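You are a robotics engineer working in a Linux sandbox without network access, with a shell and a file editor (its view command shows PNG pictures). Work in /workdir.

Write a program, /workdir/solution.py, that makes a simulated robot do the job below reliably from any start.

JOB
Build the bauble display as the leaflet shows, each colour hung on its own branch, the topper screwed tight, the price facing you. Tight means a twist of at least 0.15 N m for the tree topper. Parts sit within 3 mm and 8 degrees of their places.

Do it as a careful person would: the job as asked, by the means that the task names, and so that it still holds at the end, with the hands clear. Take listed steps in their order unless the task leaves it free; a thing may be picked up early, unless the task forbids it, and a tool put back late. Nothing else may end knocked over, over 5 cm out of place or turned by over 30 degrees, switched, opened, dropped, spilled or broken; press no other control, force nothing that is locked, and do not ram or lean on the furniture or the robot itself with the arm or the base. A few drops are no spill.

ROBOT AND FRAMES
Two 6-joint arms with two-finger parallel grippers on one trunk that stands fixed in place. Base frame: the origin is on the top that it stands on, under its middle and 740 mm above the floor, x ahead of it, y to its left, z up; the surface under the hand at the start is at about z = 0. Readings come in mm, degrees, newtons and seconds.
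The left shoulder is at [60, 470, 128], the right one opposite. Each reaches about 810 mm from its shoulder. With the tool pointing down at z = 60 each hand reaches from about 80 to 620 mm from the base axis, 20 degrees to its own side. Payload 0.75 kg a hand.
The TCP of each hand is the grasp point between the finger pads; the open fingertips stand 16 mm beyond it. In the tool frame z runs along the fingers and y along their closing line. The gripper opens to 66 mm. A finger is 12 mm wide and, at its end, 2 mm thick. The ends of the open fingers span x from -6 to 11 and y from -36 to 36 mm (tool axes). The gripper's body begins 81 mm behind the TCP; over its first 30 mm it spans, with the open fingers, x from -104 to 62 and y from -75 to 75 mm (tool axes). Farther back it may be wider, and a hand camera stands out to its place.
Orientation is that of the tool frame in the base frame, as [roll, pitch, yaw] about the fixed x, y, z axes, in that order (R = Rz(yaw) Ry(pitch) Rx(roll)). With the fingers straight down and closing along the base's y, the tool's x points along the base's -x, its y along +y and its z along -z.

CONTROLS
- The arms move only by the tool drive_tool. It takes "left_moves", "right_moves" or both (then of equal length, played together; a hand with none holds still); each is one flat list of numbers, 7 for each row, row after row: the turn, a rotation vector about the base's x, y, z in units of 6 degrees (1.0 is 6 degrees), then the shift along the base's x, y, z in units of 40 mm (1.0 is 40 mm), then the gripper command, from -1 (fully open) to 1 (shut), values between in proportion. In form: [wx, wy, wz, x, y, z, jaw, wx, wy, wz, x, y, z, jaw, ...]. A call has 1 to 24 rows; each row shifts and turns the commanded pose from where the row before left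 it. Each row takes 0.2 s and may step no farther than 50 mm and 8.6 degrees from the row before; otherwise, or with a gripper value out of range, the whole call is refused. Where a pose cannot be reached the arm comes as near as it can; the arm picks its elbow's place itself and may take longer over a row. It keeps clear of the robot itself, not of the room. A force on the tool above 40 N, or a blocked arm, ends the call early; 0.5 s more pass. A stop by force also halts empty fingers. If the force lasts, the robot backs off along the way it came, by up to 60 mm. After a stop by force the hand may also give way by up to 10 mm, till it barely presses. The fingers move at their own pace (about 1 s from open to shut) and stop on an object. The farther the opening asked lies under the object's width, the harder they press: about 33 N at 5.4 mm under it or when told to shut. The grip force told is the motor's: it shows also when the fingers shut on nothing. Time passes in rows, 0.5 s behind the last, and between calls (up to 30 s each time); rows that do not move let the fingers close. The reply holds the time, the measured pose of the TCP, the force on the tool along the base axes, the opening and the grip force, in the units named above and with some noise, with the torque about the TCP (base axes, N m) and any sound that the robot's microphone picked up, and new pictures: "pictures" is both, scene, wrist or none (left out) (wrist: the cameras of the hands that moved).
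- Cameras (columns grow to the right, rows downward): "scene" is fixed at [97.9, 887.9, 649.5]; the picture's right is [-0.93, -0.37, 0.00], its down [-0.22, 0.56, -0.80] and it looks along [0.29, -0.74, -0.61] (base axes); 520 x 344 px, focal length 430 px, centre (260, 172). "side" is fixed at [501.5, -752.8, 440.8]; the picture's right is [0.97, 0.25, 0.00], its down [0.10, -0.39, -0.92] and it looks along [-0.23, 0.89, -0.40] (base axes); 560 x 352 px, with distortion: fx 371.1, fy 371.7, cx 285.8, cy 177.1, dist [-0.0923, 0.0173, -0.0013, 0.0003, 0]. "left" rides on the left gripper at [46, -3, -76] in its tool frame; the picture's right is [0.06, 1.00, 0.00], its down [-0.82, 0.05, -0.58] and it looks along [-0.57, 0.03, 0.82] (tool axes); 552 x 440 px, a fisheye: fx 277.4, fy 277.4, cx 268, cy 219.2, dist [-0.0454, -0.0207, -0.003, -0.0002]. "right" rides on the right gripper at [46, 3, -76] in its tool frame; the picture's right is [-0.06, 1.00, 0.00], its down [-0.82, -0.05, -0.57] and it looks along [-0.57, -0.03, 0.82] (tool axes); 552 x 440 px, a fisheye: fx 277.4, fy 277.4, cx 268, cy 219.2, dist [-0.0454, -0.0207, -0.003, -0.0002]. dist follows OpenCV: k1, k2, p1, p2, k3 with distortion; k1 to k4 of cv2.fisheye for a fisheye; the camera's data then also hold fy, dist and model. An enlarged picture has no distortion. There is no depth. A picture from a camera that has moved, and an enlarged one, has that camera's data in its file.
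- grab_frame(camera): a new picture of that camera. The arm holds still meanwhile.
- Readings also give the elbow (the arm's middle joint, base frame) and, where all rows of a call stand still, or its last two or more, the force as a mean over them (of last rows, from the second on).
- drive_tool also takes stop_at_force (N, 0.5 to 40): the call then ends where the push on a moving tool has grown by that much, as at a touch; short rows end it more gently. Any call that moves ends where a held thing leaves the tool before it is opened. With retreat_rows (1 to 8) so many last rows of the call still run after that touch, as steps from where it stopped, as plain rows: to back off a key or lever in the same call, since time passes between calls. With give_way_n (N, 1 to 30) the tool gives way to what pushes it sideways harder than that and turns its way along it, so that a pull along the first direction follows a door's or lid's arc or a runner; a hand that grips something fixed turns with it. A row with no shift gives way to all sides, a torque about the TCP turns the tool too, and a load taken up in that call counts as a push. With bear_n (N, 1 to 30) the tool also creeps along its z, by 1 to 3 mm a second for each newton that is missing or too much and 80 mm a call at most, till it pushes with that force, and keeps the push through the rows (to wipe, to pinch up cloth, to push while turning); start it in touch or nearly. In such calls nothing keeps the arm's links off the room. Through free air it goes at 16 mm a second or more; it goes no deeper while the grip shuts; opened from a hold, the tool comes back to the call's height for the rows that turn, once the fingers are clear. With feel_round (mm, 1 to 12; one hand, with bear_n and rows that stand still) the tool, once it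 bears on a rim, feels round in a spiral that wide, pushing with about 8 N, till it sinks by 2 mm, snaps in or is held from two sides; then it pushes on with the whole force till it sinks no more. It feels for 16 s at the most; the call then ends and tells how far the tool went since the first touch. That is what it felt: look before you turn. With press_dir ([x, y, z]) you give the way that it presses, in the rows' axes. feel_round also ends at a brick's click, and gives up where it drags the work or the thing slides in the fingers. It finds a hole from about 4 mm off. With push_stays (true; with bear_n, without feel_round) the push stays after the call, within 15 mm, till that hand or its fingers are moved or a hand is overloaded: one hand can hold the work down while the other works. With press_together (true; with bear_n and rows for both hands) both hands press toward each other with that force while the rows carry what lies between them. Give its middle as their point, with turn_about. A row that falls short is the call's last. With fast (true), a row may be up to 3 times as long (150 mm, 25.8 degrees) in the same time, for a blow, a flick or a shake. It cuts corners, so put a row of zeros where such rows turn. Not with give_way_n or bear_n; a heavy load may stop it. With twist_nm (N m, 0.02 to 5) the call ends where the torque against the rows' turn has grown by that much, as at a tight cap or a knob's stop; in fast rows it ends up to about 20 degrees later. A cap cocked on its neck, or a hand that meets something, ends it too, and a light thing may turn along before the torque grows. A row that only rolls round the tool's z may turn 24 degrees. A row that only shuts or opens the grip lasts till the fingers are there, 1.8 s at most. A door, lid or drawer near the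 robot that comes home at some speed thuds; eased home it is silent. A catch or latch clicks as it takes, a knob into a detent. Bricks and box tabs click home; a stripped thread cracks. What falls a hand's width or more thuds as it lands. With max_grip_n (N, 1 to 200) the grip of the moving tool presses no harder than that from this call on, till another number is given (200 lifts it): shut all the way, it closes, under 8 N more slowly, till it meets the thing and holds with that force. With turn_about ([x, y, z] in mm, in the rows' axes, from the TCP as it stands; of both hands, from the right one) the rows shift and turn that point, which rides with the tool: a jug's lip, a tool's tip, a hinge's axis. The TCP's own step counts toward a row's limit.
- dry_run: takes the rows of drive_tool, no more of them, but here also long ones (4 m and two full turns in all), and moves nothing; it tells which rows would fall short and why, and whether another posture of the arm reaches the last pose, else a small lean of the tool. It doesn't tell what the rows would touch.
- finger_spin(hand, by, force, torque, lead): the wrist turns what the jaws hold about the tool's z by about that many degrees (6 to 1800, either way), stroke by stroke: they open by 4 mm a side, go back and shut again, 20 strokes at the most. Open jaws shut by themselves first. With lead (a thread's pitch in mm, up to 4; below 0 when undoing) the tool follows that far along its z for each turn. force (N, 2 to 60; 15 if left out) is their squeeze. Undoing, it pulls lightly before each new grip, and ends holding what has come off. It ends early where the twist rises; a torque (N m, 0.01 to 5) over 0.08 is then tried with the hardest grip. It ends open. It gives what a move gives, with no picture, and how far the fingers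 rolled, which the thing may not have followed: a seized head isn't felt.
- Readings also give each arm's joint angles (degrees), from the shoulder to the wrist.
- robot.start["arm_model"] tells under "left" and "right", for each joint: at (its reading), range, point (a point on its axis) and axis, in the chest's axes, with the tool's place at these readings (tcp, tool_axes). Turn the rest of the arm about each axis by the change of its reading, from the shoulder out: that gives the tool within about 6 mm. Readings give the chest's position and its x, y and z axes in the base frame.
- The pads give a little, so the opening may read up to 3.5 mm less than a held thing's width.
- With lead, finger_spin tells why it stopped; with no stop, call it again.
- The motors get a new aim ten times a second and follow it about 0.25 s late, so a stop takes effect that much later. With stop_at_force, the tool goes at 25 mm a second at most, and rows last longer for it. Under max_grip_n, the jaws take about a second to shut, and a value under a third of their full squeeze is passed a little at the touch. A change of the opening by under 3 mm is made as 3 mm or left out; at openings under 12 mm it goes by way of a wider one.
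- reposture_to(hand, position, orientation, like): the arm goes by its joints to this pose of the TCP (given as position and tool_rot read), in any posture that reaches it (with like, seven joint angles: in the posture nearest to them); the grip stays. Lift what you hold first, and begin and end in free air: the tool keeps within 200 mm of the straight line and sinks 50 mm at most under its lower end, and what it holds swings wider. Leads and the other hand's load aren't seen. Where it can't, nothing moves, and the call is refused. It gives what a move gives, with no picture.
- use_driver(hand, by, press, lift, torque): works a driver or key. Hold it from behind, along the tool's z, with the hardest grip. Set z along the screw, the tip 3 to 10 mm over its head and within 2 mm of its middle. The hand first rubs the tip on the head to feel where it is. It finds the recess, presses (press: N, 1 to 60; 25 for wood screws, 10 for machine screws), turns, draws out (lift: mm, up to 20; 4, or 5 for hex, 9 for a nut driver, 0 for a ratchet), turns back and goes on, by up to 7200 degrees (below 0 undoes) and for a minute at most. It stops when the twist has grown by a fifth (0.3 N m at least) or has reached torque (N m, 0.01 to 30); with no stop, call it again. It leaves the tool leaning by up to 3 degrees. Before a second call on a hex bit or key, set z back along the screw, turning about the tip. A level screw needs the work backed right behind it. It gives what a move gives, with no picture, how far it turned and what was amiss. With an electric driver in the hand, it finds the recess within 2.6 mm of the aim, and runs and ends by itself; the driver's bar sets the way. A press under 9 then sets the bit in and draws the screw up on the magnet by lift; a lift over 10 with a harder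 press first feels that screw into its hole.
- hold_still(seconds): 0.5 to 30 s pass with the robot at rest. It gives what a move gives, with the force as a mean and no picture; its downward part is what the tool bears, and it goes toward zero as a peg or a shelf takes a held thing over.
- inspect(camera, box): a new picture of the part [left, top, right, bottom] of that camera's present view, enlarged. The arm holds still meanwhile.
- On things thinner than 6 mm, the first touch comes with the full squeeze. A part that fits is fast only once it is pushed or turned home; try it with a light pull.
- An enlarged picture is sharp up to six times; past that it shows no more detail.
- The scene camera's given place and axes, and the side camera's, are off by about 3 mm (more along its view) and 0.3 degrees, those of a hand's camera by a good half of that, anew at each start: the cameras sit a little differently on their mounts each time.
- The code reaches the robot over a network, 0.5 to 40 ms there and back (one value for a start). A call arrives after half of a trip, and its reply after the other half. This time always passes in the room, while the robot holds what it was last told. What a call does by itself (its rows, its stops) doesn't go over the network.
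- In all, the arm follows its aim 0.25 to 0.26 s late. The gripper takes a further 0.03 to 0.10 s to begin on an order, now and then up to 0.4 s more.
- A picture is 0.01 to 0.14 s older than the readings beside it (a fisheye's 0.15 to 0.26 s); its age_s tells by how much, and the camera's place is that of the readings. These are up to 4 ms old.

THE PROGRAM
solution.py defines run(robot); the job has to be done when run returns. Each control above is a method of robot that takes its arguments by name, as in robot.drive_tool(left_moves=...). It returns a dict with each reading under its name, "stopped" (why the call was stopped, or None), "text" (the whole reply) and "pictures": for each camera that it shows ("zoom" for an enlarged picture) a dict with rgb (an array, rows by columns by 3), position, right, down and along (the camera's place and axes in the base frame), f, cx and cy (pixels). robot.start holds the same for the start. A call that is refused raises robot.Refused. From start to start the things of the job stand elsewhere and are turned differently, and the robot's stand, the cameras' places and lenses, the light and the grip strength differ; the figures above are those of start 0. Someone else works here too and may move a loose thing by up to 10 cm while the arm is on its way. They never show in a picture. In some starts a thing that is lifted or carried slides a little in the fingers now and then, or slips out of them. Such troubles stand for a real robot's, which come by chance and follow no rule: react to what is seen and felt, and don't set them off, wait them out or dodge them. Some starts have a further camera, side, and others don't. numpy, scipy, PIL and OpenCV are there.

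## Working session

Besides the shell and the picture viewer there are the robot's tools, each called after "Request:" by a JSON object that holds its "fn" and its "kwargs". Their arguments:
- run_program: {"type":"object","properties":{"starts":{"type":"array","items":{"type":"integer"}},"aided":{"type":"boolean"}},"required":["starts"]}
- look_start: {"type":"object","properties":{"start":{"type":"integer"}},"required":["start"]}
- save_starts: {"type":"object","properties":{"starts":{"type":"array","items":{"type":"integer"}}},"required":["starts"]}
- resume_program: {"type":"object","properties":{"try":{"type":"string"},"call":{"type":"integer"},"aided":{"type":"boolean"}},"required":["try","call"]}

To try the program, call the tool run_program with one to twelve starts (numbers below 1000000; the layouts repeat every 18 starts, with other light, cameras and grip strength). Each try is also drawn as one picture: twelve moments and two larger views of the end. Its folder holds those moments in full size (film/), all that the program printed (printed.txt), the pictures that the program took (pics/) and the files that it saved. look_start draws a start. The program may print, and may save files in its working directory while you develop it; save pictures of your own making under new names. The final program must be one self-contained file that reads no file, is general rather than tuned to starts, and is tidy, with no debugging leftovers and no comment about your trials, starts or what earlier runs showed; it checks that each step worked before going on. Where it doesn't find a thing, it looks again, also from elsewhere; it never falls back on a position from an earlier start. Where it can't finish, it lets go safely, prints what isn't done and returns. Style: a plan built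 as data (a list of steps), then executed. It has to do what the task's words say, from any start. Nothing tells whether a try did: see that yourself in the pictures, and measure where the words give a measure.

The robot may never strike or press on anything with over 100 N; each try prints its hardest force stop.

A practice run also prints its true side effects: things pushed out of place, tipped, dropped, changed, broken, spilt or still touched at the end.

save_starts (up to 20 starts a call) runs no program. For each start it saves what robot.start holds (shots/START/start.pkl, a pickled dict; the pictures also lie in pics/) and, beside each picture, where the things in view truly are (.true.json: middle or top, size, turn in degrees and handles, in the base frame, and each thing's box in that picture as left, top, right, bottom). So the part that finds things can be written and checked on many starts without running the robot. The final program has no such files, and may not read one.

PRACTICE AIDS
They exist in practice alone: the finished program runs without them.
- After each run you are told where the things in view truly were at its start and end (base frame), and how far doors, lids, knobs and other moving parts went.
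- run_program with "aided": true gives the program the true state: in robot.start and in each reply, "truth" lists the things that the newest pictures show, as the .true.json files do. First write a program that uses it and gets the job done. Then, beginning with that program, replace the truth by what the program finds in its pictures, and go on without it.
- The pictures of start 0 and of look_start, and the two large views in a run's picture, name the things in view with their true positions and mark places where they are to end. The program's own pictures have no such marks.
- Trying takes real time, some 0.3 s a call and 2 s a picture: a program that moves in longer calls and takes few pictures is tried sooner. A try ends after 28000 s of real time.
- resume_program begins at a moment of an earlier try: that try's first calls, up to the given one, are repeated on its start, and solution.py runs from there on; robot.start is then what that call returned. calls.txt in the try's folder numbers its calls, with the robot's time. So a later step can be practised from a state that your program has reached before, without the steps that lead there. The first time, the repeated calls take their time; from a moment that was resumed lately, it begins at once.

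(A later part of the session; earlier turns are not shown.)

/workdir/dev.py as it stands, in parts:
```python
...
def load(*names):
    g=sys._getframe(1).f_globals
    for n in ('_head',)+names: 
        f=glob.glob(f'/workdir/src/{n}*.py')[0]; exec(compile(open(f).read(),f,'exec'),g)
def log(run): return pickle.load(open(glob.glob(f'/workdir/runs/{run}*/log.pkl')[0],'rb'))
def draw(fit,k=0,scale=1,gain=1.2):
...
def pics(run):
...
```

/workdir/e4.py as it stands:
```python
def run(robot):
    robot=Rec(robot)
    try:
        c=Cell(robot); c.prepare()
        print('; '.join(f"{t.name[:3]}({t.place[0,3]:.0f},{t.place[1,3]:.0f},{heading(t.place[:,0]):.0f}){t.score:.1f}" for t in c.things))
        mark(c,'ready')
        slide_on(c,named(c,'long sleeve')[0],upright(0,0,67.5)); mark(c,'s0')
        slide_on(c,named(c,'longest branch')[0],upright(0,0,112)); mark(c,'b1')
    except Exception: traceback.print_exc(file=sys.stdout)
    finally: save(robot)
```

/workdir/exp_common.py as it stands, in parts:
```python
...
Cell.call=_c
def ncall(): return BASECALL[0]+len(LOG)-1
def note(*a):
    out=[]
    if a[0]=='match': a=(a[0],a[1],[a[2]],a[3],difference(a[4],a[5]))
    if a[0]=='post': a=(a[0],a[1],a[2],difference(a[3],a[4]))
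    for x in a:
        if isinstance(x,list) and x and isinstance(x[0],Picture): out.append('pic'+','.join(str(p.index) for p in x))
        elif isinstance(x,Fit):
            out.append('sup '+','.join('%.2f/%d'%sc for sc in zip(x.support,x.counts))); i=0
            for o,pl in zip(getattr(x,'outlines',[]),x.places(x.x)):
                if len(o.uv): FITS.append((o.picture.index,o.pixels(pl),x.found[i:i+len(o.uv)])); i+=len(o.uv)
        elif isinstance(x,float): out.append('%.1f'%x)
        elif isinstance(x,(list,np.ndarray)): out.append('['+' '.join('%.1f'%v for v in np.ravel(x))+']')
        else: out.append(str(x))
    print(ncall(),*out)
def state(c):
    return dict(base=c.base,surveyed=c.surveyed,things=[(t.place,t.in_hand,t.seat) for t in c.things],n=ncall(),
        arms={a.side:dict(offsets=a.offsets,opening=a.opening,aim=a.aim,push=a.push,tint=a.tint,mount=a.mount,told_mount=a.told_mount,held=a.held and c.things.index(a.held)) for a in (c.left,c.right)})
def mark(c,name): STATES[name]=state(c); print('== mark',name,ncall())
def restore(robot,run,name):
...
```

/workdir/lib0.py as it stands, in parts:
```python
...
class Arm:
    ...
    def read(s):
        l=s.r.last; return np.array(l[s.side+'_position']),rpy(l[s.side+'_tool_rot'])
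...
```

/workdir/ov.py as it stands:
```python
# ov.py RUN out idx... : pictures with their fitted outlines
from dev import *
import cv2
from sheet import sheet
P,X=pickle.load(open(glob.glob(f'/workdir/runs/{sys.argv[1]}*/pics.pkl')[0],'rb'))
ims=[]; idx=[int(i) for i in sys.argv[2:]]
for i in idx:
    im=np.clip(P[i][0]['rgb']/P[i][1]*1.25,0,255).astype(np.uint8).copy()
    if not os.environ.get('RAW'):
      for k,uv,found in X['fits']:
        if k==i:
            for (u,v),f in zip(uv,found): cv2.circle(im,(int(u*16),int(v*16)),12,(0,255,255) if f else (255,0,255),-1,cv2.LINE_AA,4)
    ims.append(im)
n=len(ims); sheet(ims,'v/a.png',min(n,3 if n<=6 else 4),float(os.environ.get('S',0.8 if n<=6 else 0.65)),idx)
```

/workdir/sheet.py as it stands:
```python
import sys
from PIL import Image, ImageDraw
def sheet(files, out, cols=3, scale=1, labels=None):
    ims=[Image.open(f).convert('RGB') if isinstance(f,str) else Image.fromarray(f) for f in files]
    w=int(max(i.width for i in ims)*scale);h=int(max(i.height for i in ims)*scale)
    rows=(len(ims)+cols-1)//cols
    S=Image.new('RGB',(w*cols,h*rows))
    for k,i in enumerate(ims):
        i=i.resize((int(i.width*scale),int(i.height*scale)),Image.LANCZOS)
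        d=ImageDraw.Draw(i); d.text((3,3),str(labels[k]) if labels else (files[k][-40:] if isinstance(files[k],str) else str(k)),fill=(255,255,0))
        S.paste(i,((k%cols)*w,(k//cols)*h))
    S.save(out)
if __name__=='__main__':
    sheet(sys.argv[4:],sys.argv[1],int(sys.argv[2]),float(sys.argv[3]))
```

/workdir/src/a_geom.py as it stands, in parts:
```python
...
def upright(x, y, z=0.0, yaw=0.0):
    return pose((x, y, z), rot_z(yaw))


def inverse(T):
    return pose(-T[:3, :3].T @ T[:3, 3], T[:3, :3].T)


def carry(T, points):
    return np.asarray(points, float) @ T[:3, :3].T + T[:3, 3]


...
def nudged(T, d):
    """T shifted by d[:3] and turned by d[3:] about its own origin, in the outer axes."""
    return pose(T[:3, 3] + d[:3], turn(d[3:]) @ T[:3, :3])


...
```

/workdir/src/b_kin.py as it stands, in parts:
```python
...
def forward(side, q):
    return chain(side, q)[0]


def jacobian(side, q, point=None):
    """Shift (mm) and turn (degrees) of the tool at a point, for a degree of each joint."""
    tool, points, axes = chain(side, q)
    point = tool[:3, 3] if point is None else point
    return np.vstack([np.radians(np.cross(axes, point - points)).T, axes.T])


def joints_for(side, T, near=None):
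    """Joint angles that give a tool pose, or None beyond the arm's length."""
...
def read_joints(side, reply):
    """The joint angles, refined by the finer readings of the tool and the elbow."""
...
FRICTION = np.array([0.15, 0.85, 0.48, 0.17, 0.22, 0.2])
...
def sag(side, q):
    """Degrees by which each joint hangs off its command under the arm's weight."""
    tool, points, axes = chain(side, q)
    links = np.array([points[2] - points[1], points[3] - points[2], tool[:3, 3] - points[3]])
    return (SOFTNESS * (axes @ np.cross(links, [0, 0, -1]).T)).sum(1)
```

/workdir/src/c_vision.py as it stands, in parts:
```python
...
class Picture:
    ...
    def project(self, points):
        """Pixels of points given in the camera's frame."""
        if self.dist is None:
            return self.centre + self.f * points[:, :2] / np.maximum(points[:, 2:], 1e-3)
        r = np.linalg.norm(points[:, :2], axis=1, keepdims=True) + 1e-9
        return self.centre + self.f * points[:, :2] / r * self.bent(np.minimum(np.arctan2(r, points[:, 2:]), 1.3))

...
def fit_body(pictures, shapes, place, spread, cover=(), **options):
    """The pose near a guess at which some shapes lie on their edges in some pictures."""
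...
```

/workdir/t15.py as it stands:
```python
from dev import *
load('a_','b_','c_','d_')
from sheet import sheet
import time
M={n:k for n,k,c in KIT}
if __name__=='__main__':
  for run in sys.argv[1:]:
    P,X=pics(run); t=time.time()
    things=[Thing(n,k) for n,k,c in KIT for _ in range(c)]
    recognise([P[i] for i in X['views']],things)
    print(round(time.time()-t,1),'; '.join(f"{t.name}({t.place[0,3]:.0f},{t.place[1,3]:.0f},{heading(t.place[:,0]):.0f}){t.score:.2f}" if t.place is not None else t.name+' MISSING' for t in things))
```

```bash
cd /workdir && head -32 runs/015_start0/printed.txt | cut -c1-330; S=0.75 python ov.py 015 26 32 38 39 42 43
python - <<'E'
s=open('/workdir/exp_common.py').read()
s=s.replace("    print(ncall(),*out)\n","    print(ncall(),*out,file=NOTES,flush=True)\n").replace("def ncall()","NOTES=open('notes.txt','w')\ndef ncall()").replace("print('== mark',name,ncall())","note('== mark',name)")
open('/workdir/exp_common.py','w').write(s)
E
```

```text
lon(341,-251,12)0.9; lon(375,-165,175)1.0; sho(355,-110,-2)0.9; sho(368,-52,-2)1.1; lon(446,-12,1)1.0; sho(361,271,-1)1.2; sho(407,261,-2)1.1; sho(163,228,-1)0.9; top(365,17,1)1.0; pin(376,403,81)1.7; pin(259,423,80)1.5; red(308,355,81)1.5; red(318,413,82)1.4; red(269,482,81)1.1; red(444,452,90)0.8; blu(367,345,83)1.2; blu(327,4
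== mark ready 68
73 match long sleeve pic23 sup 0.84/258 [-3.6 -0.2 0.2 -0.0 -0.0 0.2]
76 match long sleeve pic24 sup 0.80/264 [-0.5 0.4 0.4 -0.0 0.0 0.3]
82 take long sleeve [-0.6 -0.1 3.2 0.4 -0.2 -0.4] 20.4
85 match long sleeve pic25 sup 0.92/156 [1.0 -0.2 0.7 -0.7 -0.1 0.2]
89 match long sleeve pic26 sup 0.99/154 [-0.6 0.3 -0.4 0.2 -0.5 0.0]
92 match long sleeve pic27 sup 0.97/154 [-0.0 -0.0 0.0 -0.1 0.0 0.1]
92 post pic26,27 sup 0.59/76,0.61/76 [0.3 0.1 0.2 0.1 -0.0 -0.0]
98 stud [0.4 0.0 -1.1 -0.3 -0.3 0.1] 4.1 [1.9 -1.0 -7.2] [8.6 -17.6 10.1]
99 down -25.0 0 [0.6 0.7 -1.0 0.1 0.2 0.3] [9.5 -16.2 8.9] None
100 down -62.8 0 [-0.3 0.2 0.0 -0.1 -0.0 0.0] [8.4 -15.2 6.1] None
101 down -100.7 0 [-0.4 -0.1 1.4 -0.1 0.0 -0.1] [-0.2 -2.3 6.8] None
102 down -138.5 0 [-0.8 0.7 1.2 -0.2 0.1 -0.0] [0.9 -3.6 6.7] None
103 down -176.3 0 [-0.3 0.2 1.2 -0.3 0.1 0.1] [1.3 -1.4 6.4] None
104 down -214.2 0 [-0.6 0.6 1.7 -0.3 -0.0 0.1] [1.9 -0.5 5.2] None
105 down -252.0 0 [-1.0 0.5 2.2 -0.5 -0.3 -0.2] [0.7 -2.9 6.2] None
109 match long sleeve pic28 sup 0.88/203 [-0.2 -0.2 -0.6 -0.1 0.1 0.1]
== mark s0 109
115 match longest branch pic29 sup 0.54/397 [0.9 3.9 1.9 -0.0 0.1 -0.1]
118 match longest branch pic30 sup 0.59/434 [0.1 0.3 -0.1 0.1 -0.1 -0.3]
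124 take longest branch [0.5 -0.0 2.5 -0.1 0.3 -0.2] 23.1
127 match longest branch pic31 sup 0.51/385 [0.1 -0.5 0.6 -0.1 0.2 0.2]
132 match longest branch pic32 sup 0.50/381 [0.7 0.5 -0.5 -0.1 -0.1 0.1]
136 dry [220.0 125.0] -90 24
141 match longest branch pic33 sup 0.51/466 [-0.1 4.4 -0.1 -0.0 -0.3 -0.8]
144 match longest branch pic34 sup 0.50/457 [-0.3 0.3 -0.1 -0.1 -0.2 -0.0]
150 take longest branch [-0.0 -0.1 0.9 0.0 0.0 -0.2] 23.5
153 match longest branch pic35 sup 0.35/373 [-0.4 -2.4 0.6 -2.6 -0.3 0.3]
153 match longest branch pic35 sup 0.35/373 [-0.4 -2.4 0.6 -2.6 -0.3 0.3]
157 match longest branch pic36 sup 0.42/462 [2.0 -1.0 -0.0 -2.2 0.1 -0.2]
160 match longest branch pic37 sup 0.45/459 [-0.3 -0.6 -0.1 -0.5 0.2 0.2]
```

View /workdir/v/a.png

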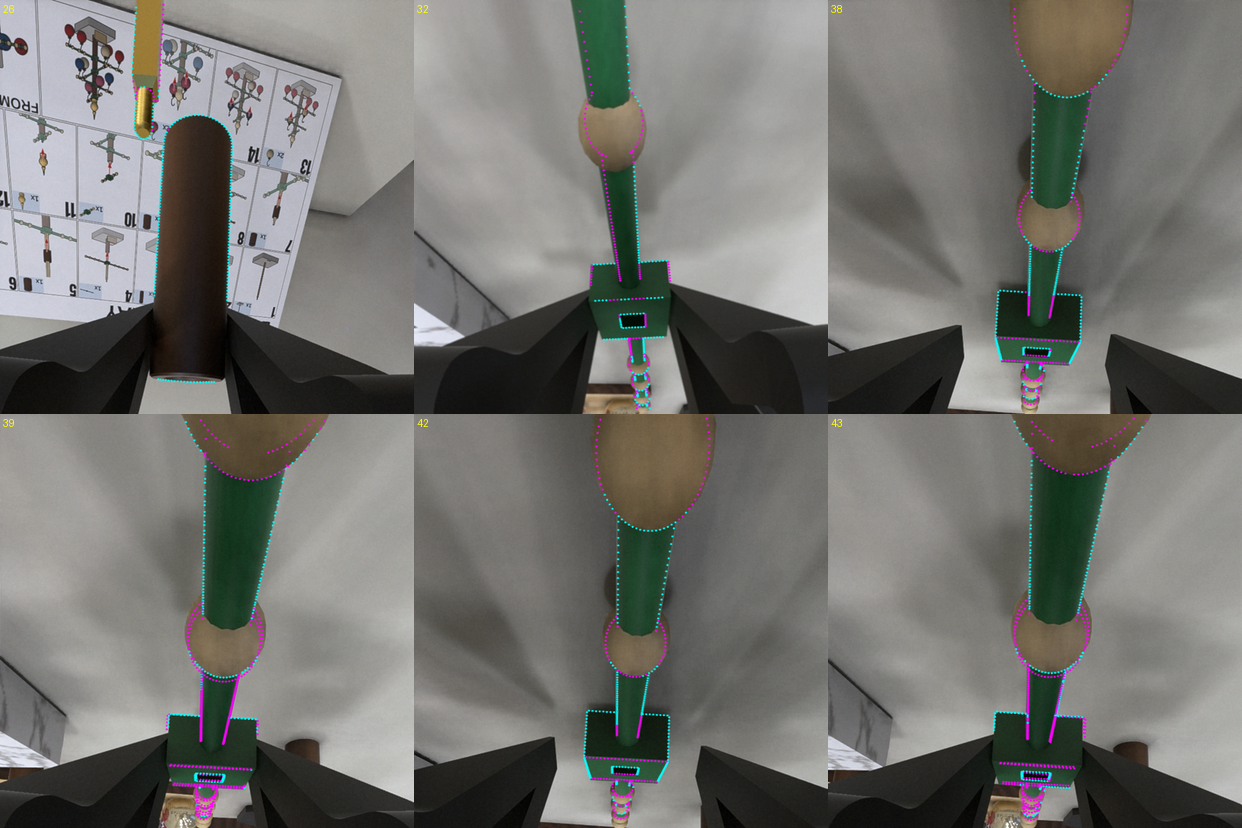

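```bash
cd /workdir && cat > t21.py <<'E'
from dev import *
load('a_','b_')
def data(run,s):
    L=log(run); q=read_joints(s,L[0][2]); aim=forward(s,q-sag(s,q)); rows=[]
    for n,k,r in L[1:]:
        if n!='drive_tool' or s+'_moves' not in k:
            if 'left_position' in r: q=read_joints(s,r)
            continue
        q0=q; M=np.array(k[s+'_moves']).reshape(-1,7); cs=[joints_for(s,aim,q)]
        for m in M: aim=nudged(aim,np.r_[m[3:6]*40,m[:3]*6]); cs.append(joints_for(s,aim,cs[-1]))
        q=read_joints(s,r); c=cs[-1]
        sg=np.sign(cs[-1]-cs[-2]); ok=(np.abs(q-q0)>0.12)&(len(M)>1)&(np.abs(cs[-1]-cs[-2])>0.02)
        rows.append((q,q-q0,sg,ok,c-q+sag(s,q),len(M)))
    return rows
def kf(rows,s,R,qa,qb,qf):
    x=np.c_[np.zeros(6),FRICTION]; P=np.array([np.diag([.3,.4*f])**2 for f in FRICTION]); E=[]
    for q,dq,sg,ok,y,n in rows:
        far=np.abs(dq).max(); e=np.zeros(6)
        for j in range(6):
            P[j]+=np.diag([qa**2+qb**2*far,qf**2*far*FRICTION[j]**2])
            if ok[j]:
                H=np.array([1,sg[j]]); e[j]=y[j]-H@x[j]; K=P[j]@H/(H@P[j]@H+R*R); x[j]+=K*e[j]; P[j]-=np.outer(K,H@P[j])
        if n>1 and far<8 and ok.sum()>2: E.append(jacobian(s,q)@e)
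    return np.sqrt(np.mean(np.square(E),0)),x,len(E)
for run,s in (('015','left'),('015','right'),('012','left')):
    rows=data(run,s)
    for R,qa,qb,qf in [(100,0,0,0),(.15,.05,0,0),(.15,.02,.02,0),(.15,.02,.02,.02),(.15,.02,.04,.04),(.3,.02,.02,.02),(.1,.05,.04,.04)]:
        e,x,n=kf(rows,s,R,qa,qb,qf); print(run,s,(R,qa,qb,qf),n,e,x[:,1] if R==.3 else '')
E
python t21.py
cat > t22.py <<'E'
from t15 import *
P,X=pics('012')
ims=[]
for i,n,T in [(25,'shortest branch',upright(374,-56,7,-2)),(24,'short branch',upright(358,-113,7,-2))]:
    T2,f=fit_body([P[i]],M[n].body.shapes,T,[5,5,2,1,1,5],slide=20); im=draw(f,0,4)
    for x in (M[n].end,M[n].end-26):
        u,v=(P[i].project(carry(inverse(P[i].camera)@T2,[(x,0,0)]))[0]*4).astype(int); ims.append(cv2.resize(im[max(0,v-110):v+110,max(0,u-110):u+110],None,fx=1.6,fy=1.6))
sheet(ims,'v/a.png',4)
E
python t22.py
```

```text
015 left (100, 0, 0, 0) 29 [0.58 0.98 4.28 0.49 0.39 0.18] 
015 left (0.15, 0.05, 0, 0) 29 [0.78 0.57 2.24 0.22 0.16 0.18] 
015 left (0.15, 0.02, 0.02, 0) 29 [0.69 0.48 1.97 0.18 0.13 0.14] 
015 left (0.15, 0.02, 0.02, 0.02) 29 [0.69 0.6  2.11 0.2  0.14 0.15] 
015 left (0.15, 0.02, 0.04, 0.04) 29 [0.68 0.61 2.19 0.2  0.15 0.16] 
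015 left (0.3, 0.02, 0.02, 0.02) 29 [0.7  0.63 2.05 0.2  0.14 0.16] [0.13 1.32 0.6  0.15 0.3  0.19]
015 left (0.1, 0.05, 0.04, 0.04) 29 [0.71 0.63 2.25 0.21 0.16 0.17] 
015 right (100, 0, 0, 0) 5 [0.64 1.32 4.03 0.41 0.32 0.11] 
015 right (0.15, 0.05, 0, 0) 5 [0.64 0.7  2.2  0.27 0.18 0.16] 
015 right (0.15, 0.02, 0.02, 0) 5 [0.86 0.66 2.23 0.3  0.18 0.17] 
015 right (0.15, 0.02, 0.02, 0.02) 5 [0.9  0.77 1.97 0.31 0.18 0.18] 
015 right (0.15, 0.02, 0.04, 0.04) 5 [1.05 0.85 2.   0.33 0.18 0.19] 
015 right (0.3, 0.02, 0.02, 0.02) 5 [0.74 0.73 2.04 0.28 0.19 0.17] [0.18 1.18 0.62 0.23 0.2  0.24]
015 right (0.1, 0.05, 0.04, 0.04) 5 [1.11 0.9  2.11 0.33 0.18 0.19] 
012 left (100, 0, 0, 0) 163 [1.25 1.32 1.94 0.31 0.22 0.57] 
012 left (0.15, 0.05, 0, 0) 163 [0.62 0.67 0.82 0.14 0.16 0.21] 
012 left (0.15, 0.02, 0.02, 0) 163 [0.58 0.61 0.79 0.14 0.16 0.2 ] 
012 left (0.15, 0.02, 0.02, 0.02) 163 [0.57 0.62 0.77 0.14 0.16 0.21] 
012 left (0.15, 0.02, 0.04, 0.04) 163 [0.6  0.64 0.82 0.14 0.16 0.21] 
012 left (0.3, 0.02, 0.02, 0.02) 163 [0.56 0.61 0.73 0.14 0.16 0.2 ] [0.16 0.72 0.61 0.16 0.31 0.17]
012 left (0.1, 0.05, 0.04, 0.04) 163 [0.63 0.68 0.89 0.15 0.17 0.22] 
```

View /workdir/v/a.png

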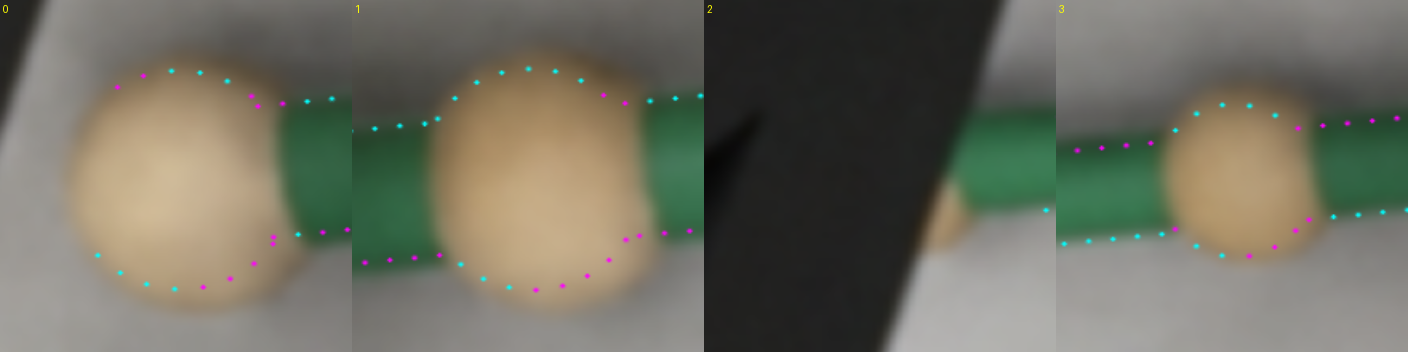

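```bash
cd /workdir; cat mk.sh; wc -l src/*.py exp_common.py e4.py dry.py mock.py; cat src/_head.py src/a_geom.py src/b_kin.py
```

```text
#!/bin/bash
# mk.sh [experiment.py]
if [ -n "$1" ]; then cat src/_head.py src/[a-y]_*.py exp_common.py $1 > solution.py; else cat src/_head.py src/[a-z]_*.py > solution.py; fi
python -c "import ast;ast.parse(open('solution.py').read())"
    9 src/_head.py
  248 src/a_geom.py
   77 src/b_kin.py
  281 src/c_vision.py
  183 src/d_models.py
  240 src/e_arm.py
  205 src/f_cell.py
  145 src/g_hands.py
   86 src/h_post.py
   52 exp_common.py
   10 e4.py
   27 dry.py
   28 mock.py
 1591 total
from functools import lru_cache
from itertools import islice, product

import cv2
import numpy as np
from scipy.optimize import least_squares
from scipy.spatial import ConvexHull
from scipy.spatial.transform import Rotation

# ---------------------------------------------------------------- poses

def turn(vector):
    """Rotation matrix of a rotation vector in degrees."""
    return cv2.Rodrigues(np.radians(np.asarray(vector, float)))[0]


def turn_vector(R):
    return np.degrees(Rotation.from_matrix(R).as_rotvec())


def rot_x(a):
    return turn([a, 0, 0])


def rot_y(a):
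    return turn([0, a, 0])


def rot_z(a):
    return turn([0, 0, a])


def pose(p=(0, 0, 0), R=None):
    T = np.eye(4)
    T[:3, 3] = p
    if R is not None:
        T[:3, :3] = R
    return T


def upright(x, y, z=0.0, yaw=0.0):
    return pose((x, y, z), rot_z(yaw))


def inverse(T):
    return pose(-T[:3, :3].T @ T[:3, 3], T[:3, :3].T)


def carry(T, points):
    return np.asarray(points, float) @ T[:3, :3].T + T[:3, 3]


def shifted(T, d):
    return pose(T[:3, 3] + d, T[:3, :3])


def nudged(T, d):
    """T shifted by d[:3] and turned by d[3:] about its own origin, in the outer axes."""
    return pose(T[:3, 3] + d[:3], turn(d[3:]) @ T[:3, :3])


def difference(A, B):
    """The nudge that takes B to A."""
    return np.r_[A[:3, 3] - B[:3, 3], turn_vector(A[:3, :3] @ B[:3, :3].T)]


def heading(v):
    return float(np.degrees(np.arctan2(v[1], v[0])))


def wrap(a, period=360.0):
    return (a + period / 2) % period - period / 2


def unit(v):
    v = np.asarray(v, float)
    return v / (np.linalg.norm(v, axis=-1, keepdims=True) + 1e-12)


def lean(T):
    """Degrees between the z axis of T and the vertical."""
    return float(np.degrees(np.arccos(np.clip(T[2, 2], -1, 1))))


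def pointing(azimuth, tilt):
    """Tool axes with the fingers tilted from straight down toward an azimuth, closing level."""
    return rot_z(azimuth) @ rot_y(180 - tilt)


# ---------------------------------------------------------------- shapes
# Every shape gives its outline as seen from an eye, what it hides, distances to it, and a cloud.

def along_edges(a, b, spacing):
    """Points spread over the segments a-b, and the segment that each belongs to."""
    counts = np.maximum(1, np.round(np.linalg.norm(b - a, axis=1) / spacing)).astype(int)
    index = np.repeat(np.arange(len(a)), counts)
    step = np.arange(len(index)) - np.repeat(np.cumsum(counts) - counts, counts)
    return a[index] + ((step + 0.5) / counts[index])[:, None] * (b - a)[index], index


class Solid:
    """The convex hull of some points."""

    def __init__(self, points, material=None, creases=True):
        self.material, self.creases = material, creases
        self.corners = np.asarray(points, float)
        hull = ConvexHull(self.corners)
        self.planes = np.unique(np.round(hull.equations, 6), axis=0)
        edges = []
        for i, (face, neighbours) in enumerate(zip(hull.simplices, hull.neighbors)):
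            for k, j in enumerate(neighbours):
                if j > i and hull.equations[i, :3] @ hull.equations[j, :3] < 0.99999:
                    edges.append((face[k - 1], face[k - 2], i, j))
        a, b, i, j = np.array(edges).T
        self.a, self.b = self.corners[a], self.corners[b]
        self.n1, self.n2 = hull.equations[i, :3], hull.equations[j, :3]

    def outline(self, eye, spacing):
        sight = unit(eye - self.a)
        f1, f2 = (sight * self.n1).sum(1), (sight * self.n2).sum(1)
        rim = (f1 > 0) != (f2 > 0)
        sharp = (self.n1 * self.n2).sum(1) < 0.6
        keep = rim | (sharp & (np.minimum(f1, f2) > 0.15) & self.creases)
        points, i = along_edges(self.a[keep], self.b[keep], spacing)
        return points, unit(self.b - self.a)[keep][i], unit(self.n1 + self.n2)[keep][i], rim[keep][i]

    def hides(self, eye, points, margin):
        start = self.planes[:, :3] @ eye + self.planes[:, 3] - margin
        slope = (points - eye) @ self.planes[:, :3].T
        t = -start / np.where(np.abs(slope) < 1e-9, 1e-9, slope)
        enter = np.where(slope < 0, t, 0).max(1)
        leave = np.where(slope >= 0, t, 1).min(1)
        return enter < np.minimum(leave, 1)

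    def distance(self, points):
        return (points @ self.planes[:, :3].T + self.planes[:, 3]).max(1)

    def cloud(self, spacing):
        points = np.vstack([self.corners, along_edges(self.a, self.b, spacing)[0]])
        points = points[np.unique(np.round(points / (0.7 * spacing)), axis=0, return_index=True)[1]]
        return np.c_[points, np.zeros(len(points))]


class Rod:
    """A capsule from a to b; with a = b, a ball."""

    def __init__(self, a, b, radius, material=None):
        self.a, self.b = np.asarray(a, float), np.asarray(b, float)
        self.radius, self.material = radius, material
        self.length = np.linalg.norm(self.b - self.a)

    def outline(self, eye, spacing):
        if self.length > 0:
            axis = unit(self.b - self.a)
            centres = along_edges(self.a[None], self.b[None], spacing)[0]
            toward = eye - self.a - axis * ((eye - self.a) @ axis)
            side = unit(np.cross(axis, toward))
            across = np.repeat([side, -side], len(centres), axis=0)
            centres = np.vstack([centres, centres])
            tangents = np.tile(axis, (len(centres), 1))
        else:
            toward = eye - self.a
            u = unit(np.cross(toward, [0.3, 0.5, 0.8]))
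            v = unit(np.cross(toward, u))
            t = np.linspace(0, 2 * np.pi, max(8, int(2 * np.pi * self.radius / spacing)), endpoint=False)[:, None]
            across, tangents, centres = np.cos(t) * u + np.sin(t) * v, np.cos(t) * v - np.sin(t) * u, self.a
        s = min(self.radius / (np.linalg.norm(toward) + 1e-9), 0.99)
        out = across * np.sqrt(1 - s * s) + unit(toward) * s
        return centres + self.radius * out, tangents, out, np.ones(len(out), bool)

    def hides(self, eye, points, margin):
        ray, axis, gap = points - eye, self.b - self.a, eye - self.a
        rr, ra, aa = (ray * ray).sum(1), ray @ axis, axis @ axis
        s = np.clip((rr * (gap @ axis) - ra * (ray @ gap)) / (rr * aa - ra * ra + 1e-9), 0, 1)
        t = np.clip((s * ra - ray @ gap) / rr, 0, 1)
        return self.distance(eye + t[:, None] * ray) < margin

    def distance(self, points):
        axis = self.b - self.a
        s = np.clip((points - self.a) @ axis / (axis @ axis + 1e-9), 0, 1)
        return np.linalg.norm(points - self.a - s[:, None] * axis, axis=1) - self.radius

    def cloud(self, spacing):
        spine = np.linspace(self.a, self.b, 1 + int(np.ceil(self.length / max(spacing, self.radius / 2))))
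        return np.c_[spine, np.full(len(spine), self.radius)]


class Face:
    """The rim of a flat patch or an opening. Its material is what shows inside."""

    def __init__(self, corners, normal, material="dark"):
        self.a = np.asarray(corners, float)
        self.b = np.roll(self.a, -1, axis=0)
        self.normal, self.material = np.asarray(normal, float), material

    def outline(self, eye, spacing):
        keep = unit(eye - self.a) @ self.normal > 0.15
        points, i = along_edges(self.a[keep], self.b[keep], spacing)
        tangents = unit(self.b - self.a)[keep][i]
        out = np.cross(tangents, self.normal)
        out *= np.sign(((points - self.a.mean(0)) * out).sum(1))[:, None]
        return points, tangents, out, np.ones(len(out), bool)

    def hides(self, eye, points, margin):
        return np.zeros(len(points), bool)

    def distance(self, points):
        return np.full(len(points), np.inf)

    def cloud(self, spacing):
        return np.zeros((0, 4))


class Body:
    """Shapes that move as one. Its cloud is a set of balls (x, y, z, radius) spread over them."""

    def __init__(self, shapes, spacing=5.0):
        self.shapes = shapes
        self.cloud = np.vstack([shape.cloud(spacing) for shape in shapes])
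        self.low = (self.cloud[:, :3] - self.cloud[:, 3:]).min(0)
        self.high = (self.cloud[:, :3] + self.cloud[:, 3:]).max(0)

    def cloud_at(self, place):
        return np.c_[carry(place, self.cloud[:, :3]), self.cloud[:, 3]]

    def gap(self, place, cloud, most=40.0):
        """The distance from this body at a place to a cloud, told up to a limit."""
        points, radii = (cloud[:, :3] - place[:3, 3]) @ place[:3, :3], cloud[:, 3]
        near = np.maximum(self.low - points, points - self.high).max(1) - radii < most
        if not near.any():
            return most
        return min(most, *((shape.distance(points[near]) - radii[near]).min() for shape in self.shapes))


def ring(radius, z, sides=32):
    t = 2 * np.pi * (np.arange(sides) + 0.5) / sides
    return np.c_[radius * np.cos(t), radius * np.sin(t), np.full(sides, z)]


def rectangle(half_x, half_y, z, corner=0.0, centre=(0, 0)):
    t = np.radians([0, 30, 60, 90] if corner else [45])
    arcs = [(sx * (half_x - corner + corner * np.cos(a)), sy * (half_y - corner + corner * np.sin(a)))
            for sx, sy in ((1, 1), (-1, 1), (-1, -1), (1, -1)) for a in t[::sx * sy]]
    return np.c_[np.array(arcs) + centre, np.full(len(arcs), z)]


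def block(low, high, material=None):
    return Solid(list(product(*zip(low, high))), material)


def lathe(profile, material=None, sides=32):
    return Solid(np.vstack([ring(r, z, sides) for r, z in profile]), material, creases=False)


def ball(centre, radius, material=None):
    return Rod(centre, centre, radius, material)

# ---------------------------------------------------------------- the arms' geometry

SHOULDER = {"left": np.array([60.0, 470.0, 128.0]), "right": np.array([60.0, -470.0, 128.0])}
UPPER_ARM, FOREARM, HAND = np.array([59.55, 0.0, 300.0]), 300.0, 199.8
JOINT_LOW = np.array([-170, -98, 22, -168, -100, -168.0])
JOINT_HIGH = np.array([170, 66, 156, 168, 121, 168.0])
TOOL_AXES = rot_y(90)


def chain(side, q):
    """The tool's pose, and a point and an axis for each joint."""
    waist = rot_z(q[0])
    elbow = SHOULDER[side] + waist @ rot_y(q[1]) @ UPPER_ARM
    fore = waist @ rot_y(q[1] + q[2] - 90)
    wrist = elbow + FOREARM * fore[:, 0]
    hand = fore @ rot_x(q[3]) @ rot_y(q[4])
    tool = pose(wrist + HAND * hand[:, 0], hand @ rot_x(q[5]) @ TOOL_AXES)
    points = np.array([SHOULDER[side], SHOULDER[side], elbow, wrist, wrist, wrist])
    axes = np.array([waist[:, 2], waist[:, 1], waist[:, 1], fore[:, 0], hand[:, 1], hand[:, 0]])
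    return tool, points, axes


def forward(side, q):
    return chain(side, q)[0]


def jacobian(side, q, point=None):
    """Shift (mm) and turn (degrees) of the tool at a point, for a degree of each joint."""
    tool, points, axes = chain(side, q)
    point = tool[:3, 3] if point is None else point
    return np.vstack([np.radians(np.cross(axes, point - points)).T, axes.T])


def joints_for(side, T, near=None):
    """Joint angles that give a tool pose, or None beyond the arm's length."""
    w = T[:3, 3] - HAND * T[:3, 2] - SHOULDER[side]
    upper = np.linalg.norm(UPPER_ARM)
    c = (w @ w - upper ** 2 - FOREARM ** 2) / (2 * upper * FOREARM)
    if abs(c) > 1:
        return None
    bend, crank = np.arccos(c), np.arctan2(UPPER_ARM[0], UPPER_ARM[2])
    rise = np.arctan2(w[2], np.hypot(w[0], w[1])) + np.arctan2(FOREARM * np.sin(bend), upper + FOREARM * c)
    arm = [heading(w), 90 - np.degrees(crank + rise), np.degrees(bend + crank)]
    M = (rot_z(arm[0]) @ rot_y(arm[1] + arm[2] - 90)).T @ T[:3, :3] @ TOOL_AXES.T
    wrist = np.degrees([np.arctan2(M[1, 0], -M[2, 0]), np.arccos(np.clip(M[0, 0], -1, 1)), np.arctan2(M[0, 1], M[0, 2])])
    if near is not None:
        ways = [near[3:] + wrap(x - near[3:]) for x in (wrist, wrist * [1, -1, 1] + [180, 0, 180])]
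        wrist = min(ways, key=lambda x: np.abs(x - near[3:]).sum())
    return np.r_[arm, wrist]


def within_limits(q):
    return q is not None and bool(np.all(q > JOINT_LOW) and np.all(q < JOINT_HIGH))


def read_joints(side, reply):
    """The joint angles, refined by the finer readings of the tool and the elbow."""
    sign = -1 if side == "left" else 1
    q = np.array(reply[side + "_joint angles"])[[0, 1, 3, 4, 5, 6]] * [sign, 1, 1, sign, 1, sign]
    read = pose(reply[side + "_position"], Rotation.from_euler("xyz", reply[side + "_tool_rot"], degrees=True).as_matrix())
    tool, points, _ = chain(side, q)
    elbow = jacobian(side, q, points[2])[:3] * [1, 1, 0, 0, 0, 0]
    A = np.vstack([jacobian(side, q), 0.3 * elbow, np.eye(6)])
    b = np.r_[difference(read, tool), 0.3 * (reply[side + "_elbow"] - points[2]), np.zeros(6)]
    return q + np.linalg.lstsq(A, b, rcond=None)[0]



FRICTION = np.array([0.15, 0.85, 0.48, 0.17, 0.22, 0.2])
SOFTNESS = np.array([[0, 0, 0], [1.1, 0.68, 0.4], [0, 0.33, 0.2], [0, 0, 0.4], [0, 0, 0.5], [0, 0, 0]]) / 300


def sag(side, q):
    """Degrees by which each joint hangs off its command under the arm's weight."""
    tool, points, axes = chain(side, q)
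    links = np.array([points[2] - points[1], points[3] - points[2], tool[:3, 3] - points[3]])
    return (SOFTNESS * (axes @ np.cross(links, [0, 0, -1]).T)).sum(1)
```

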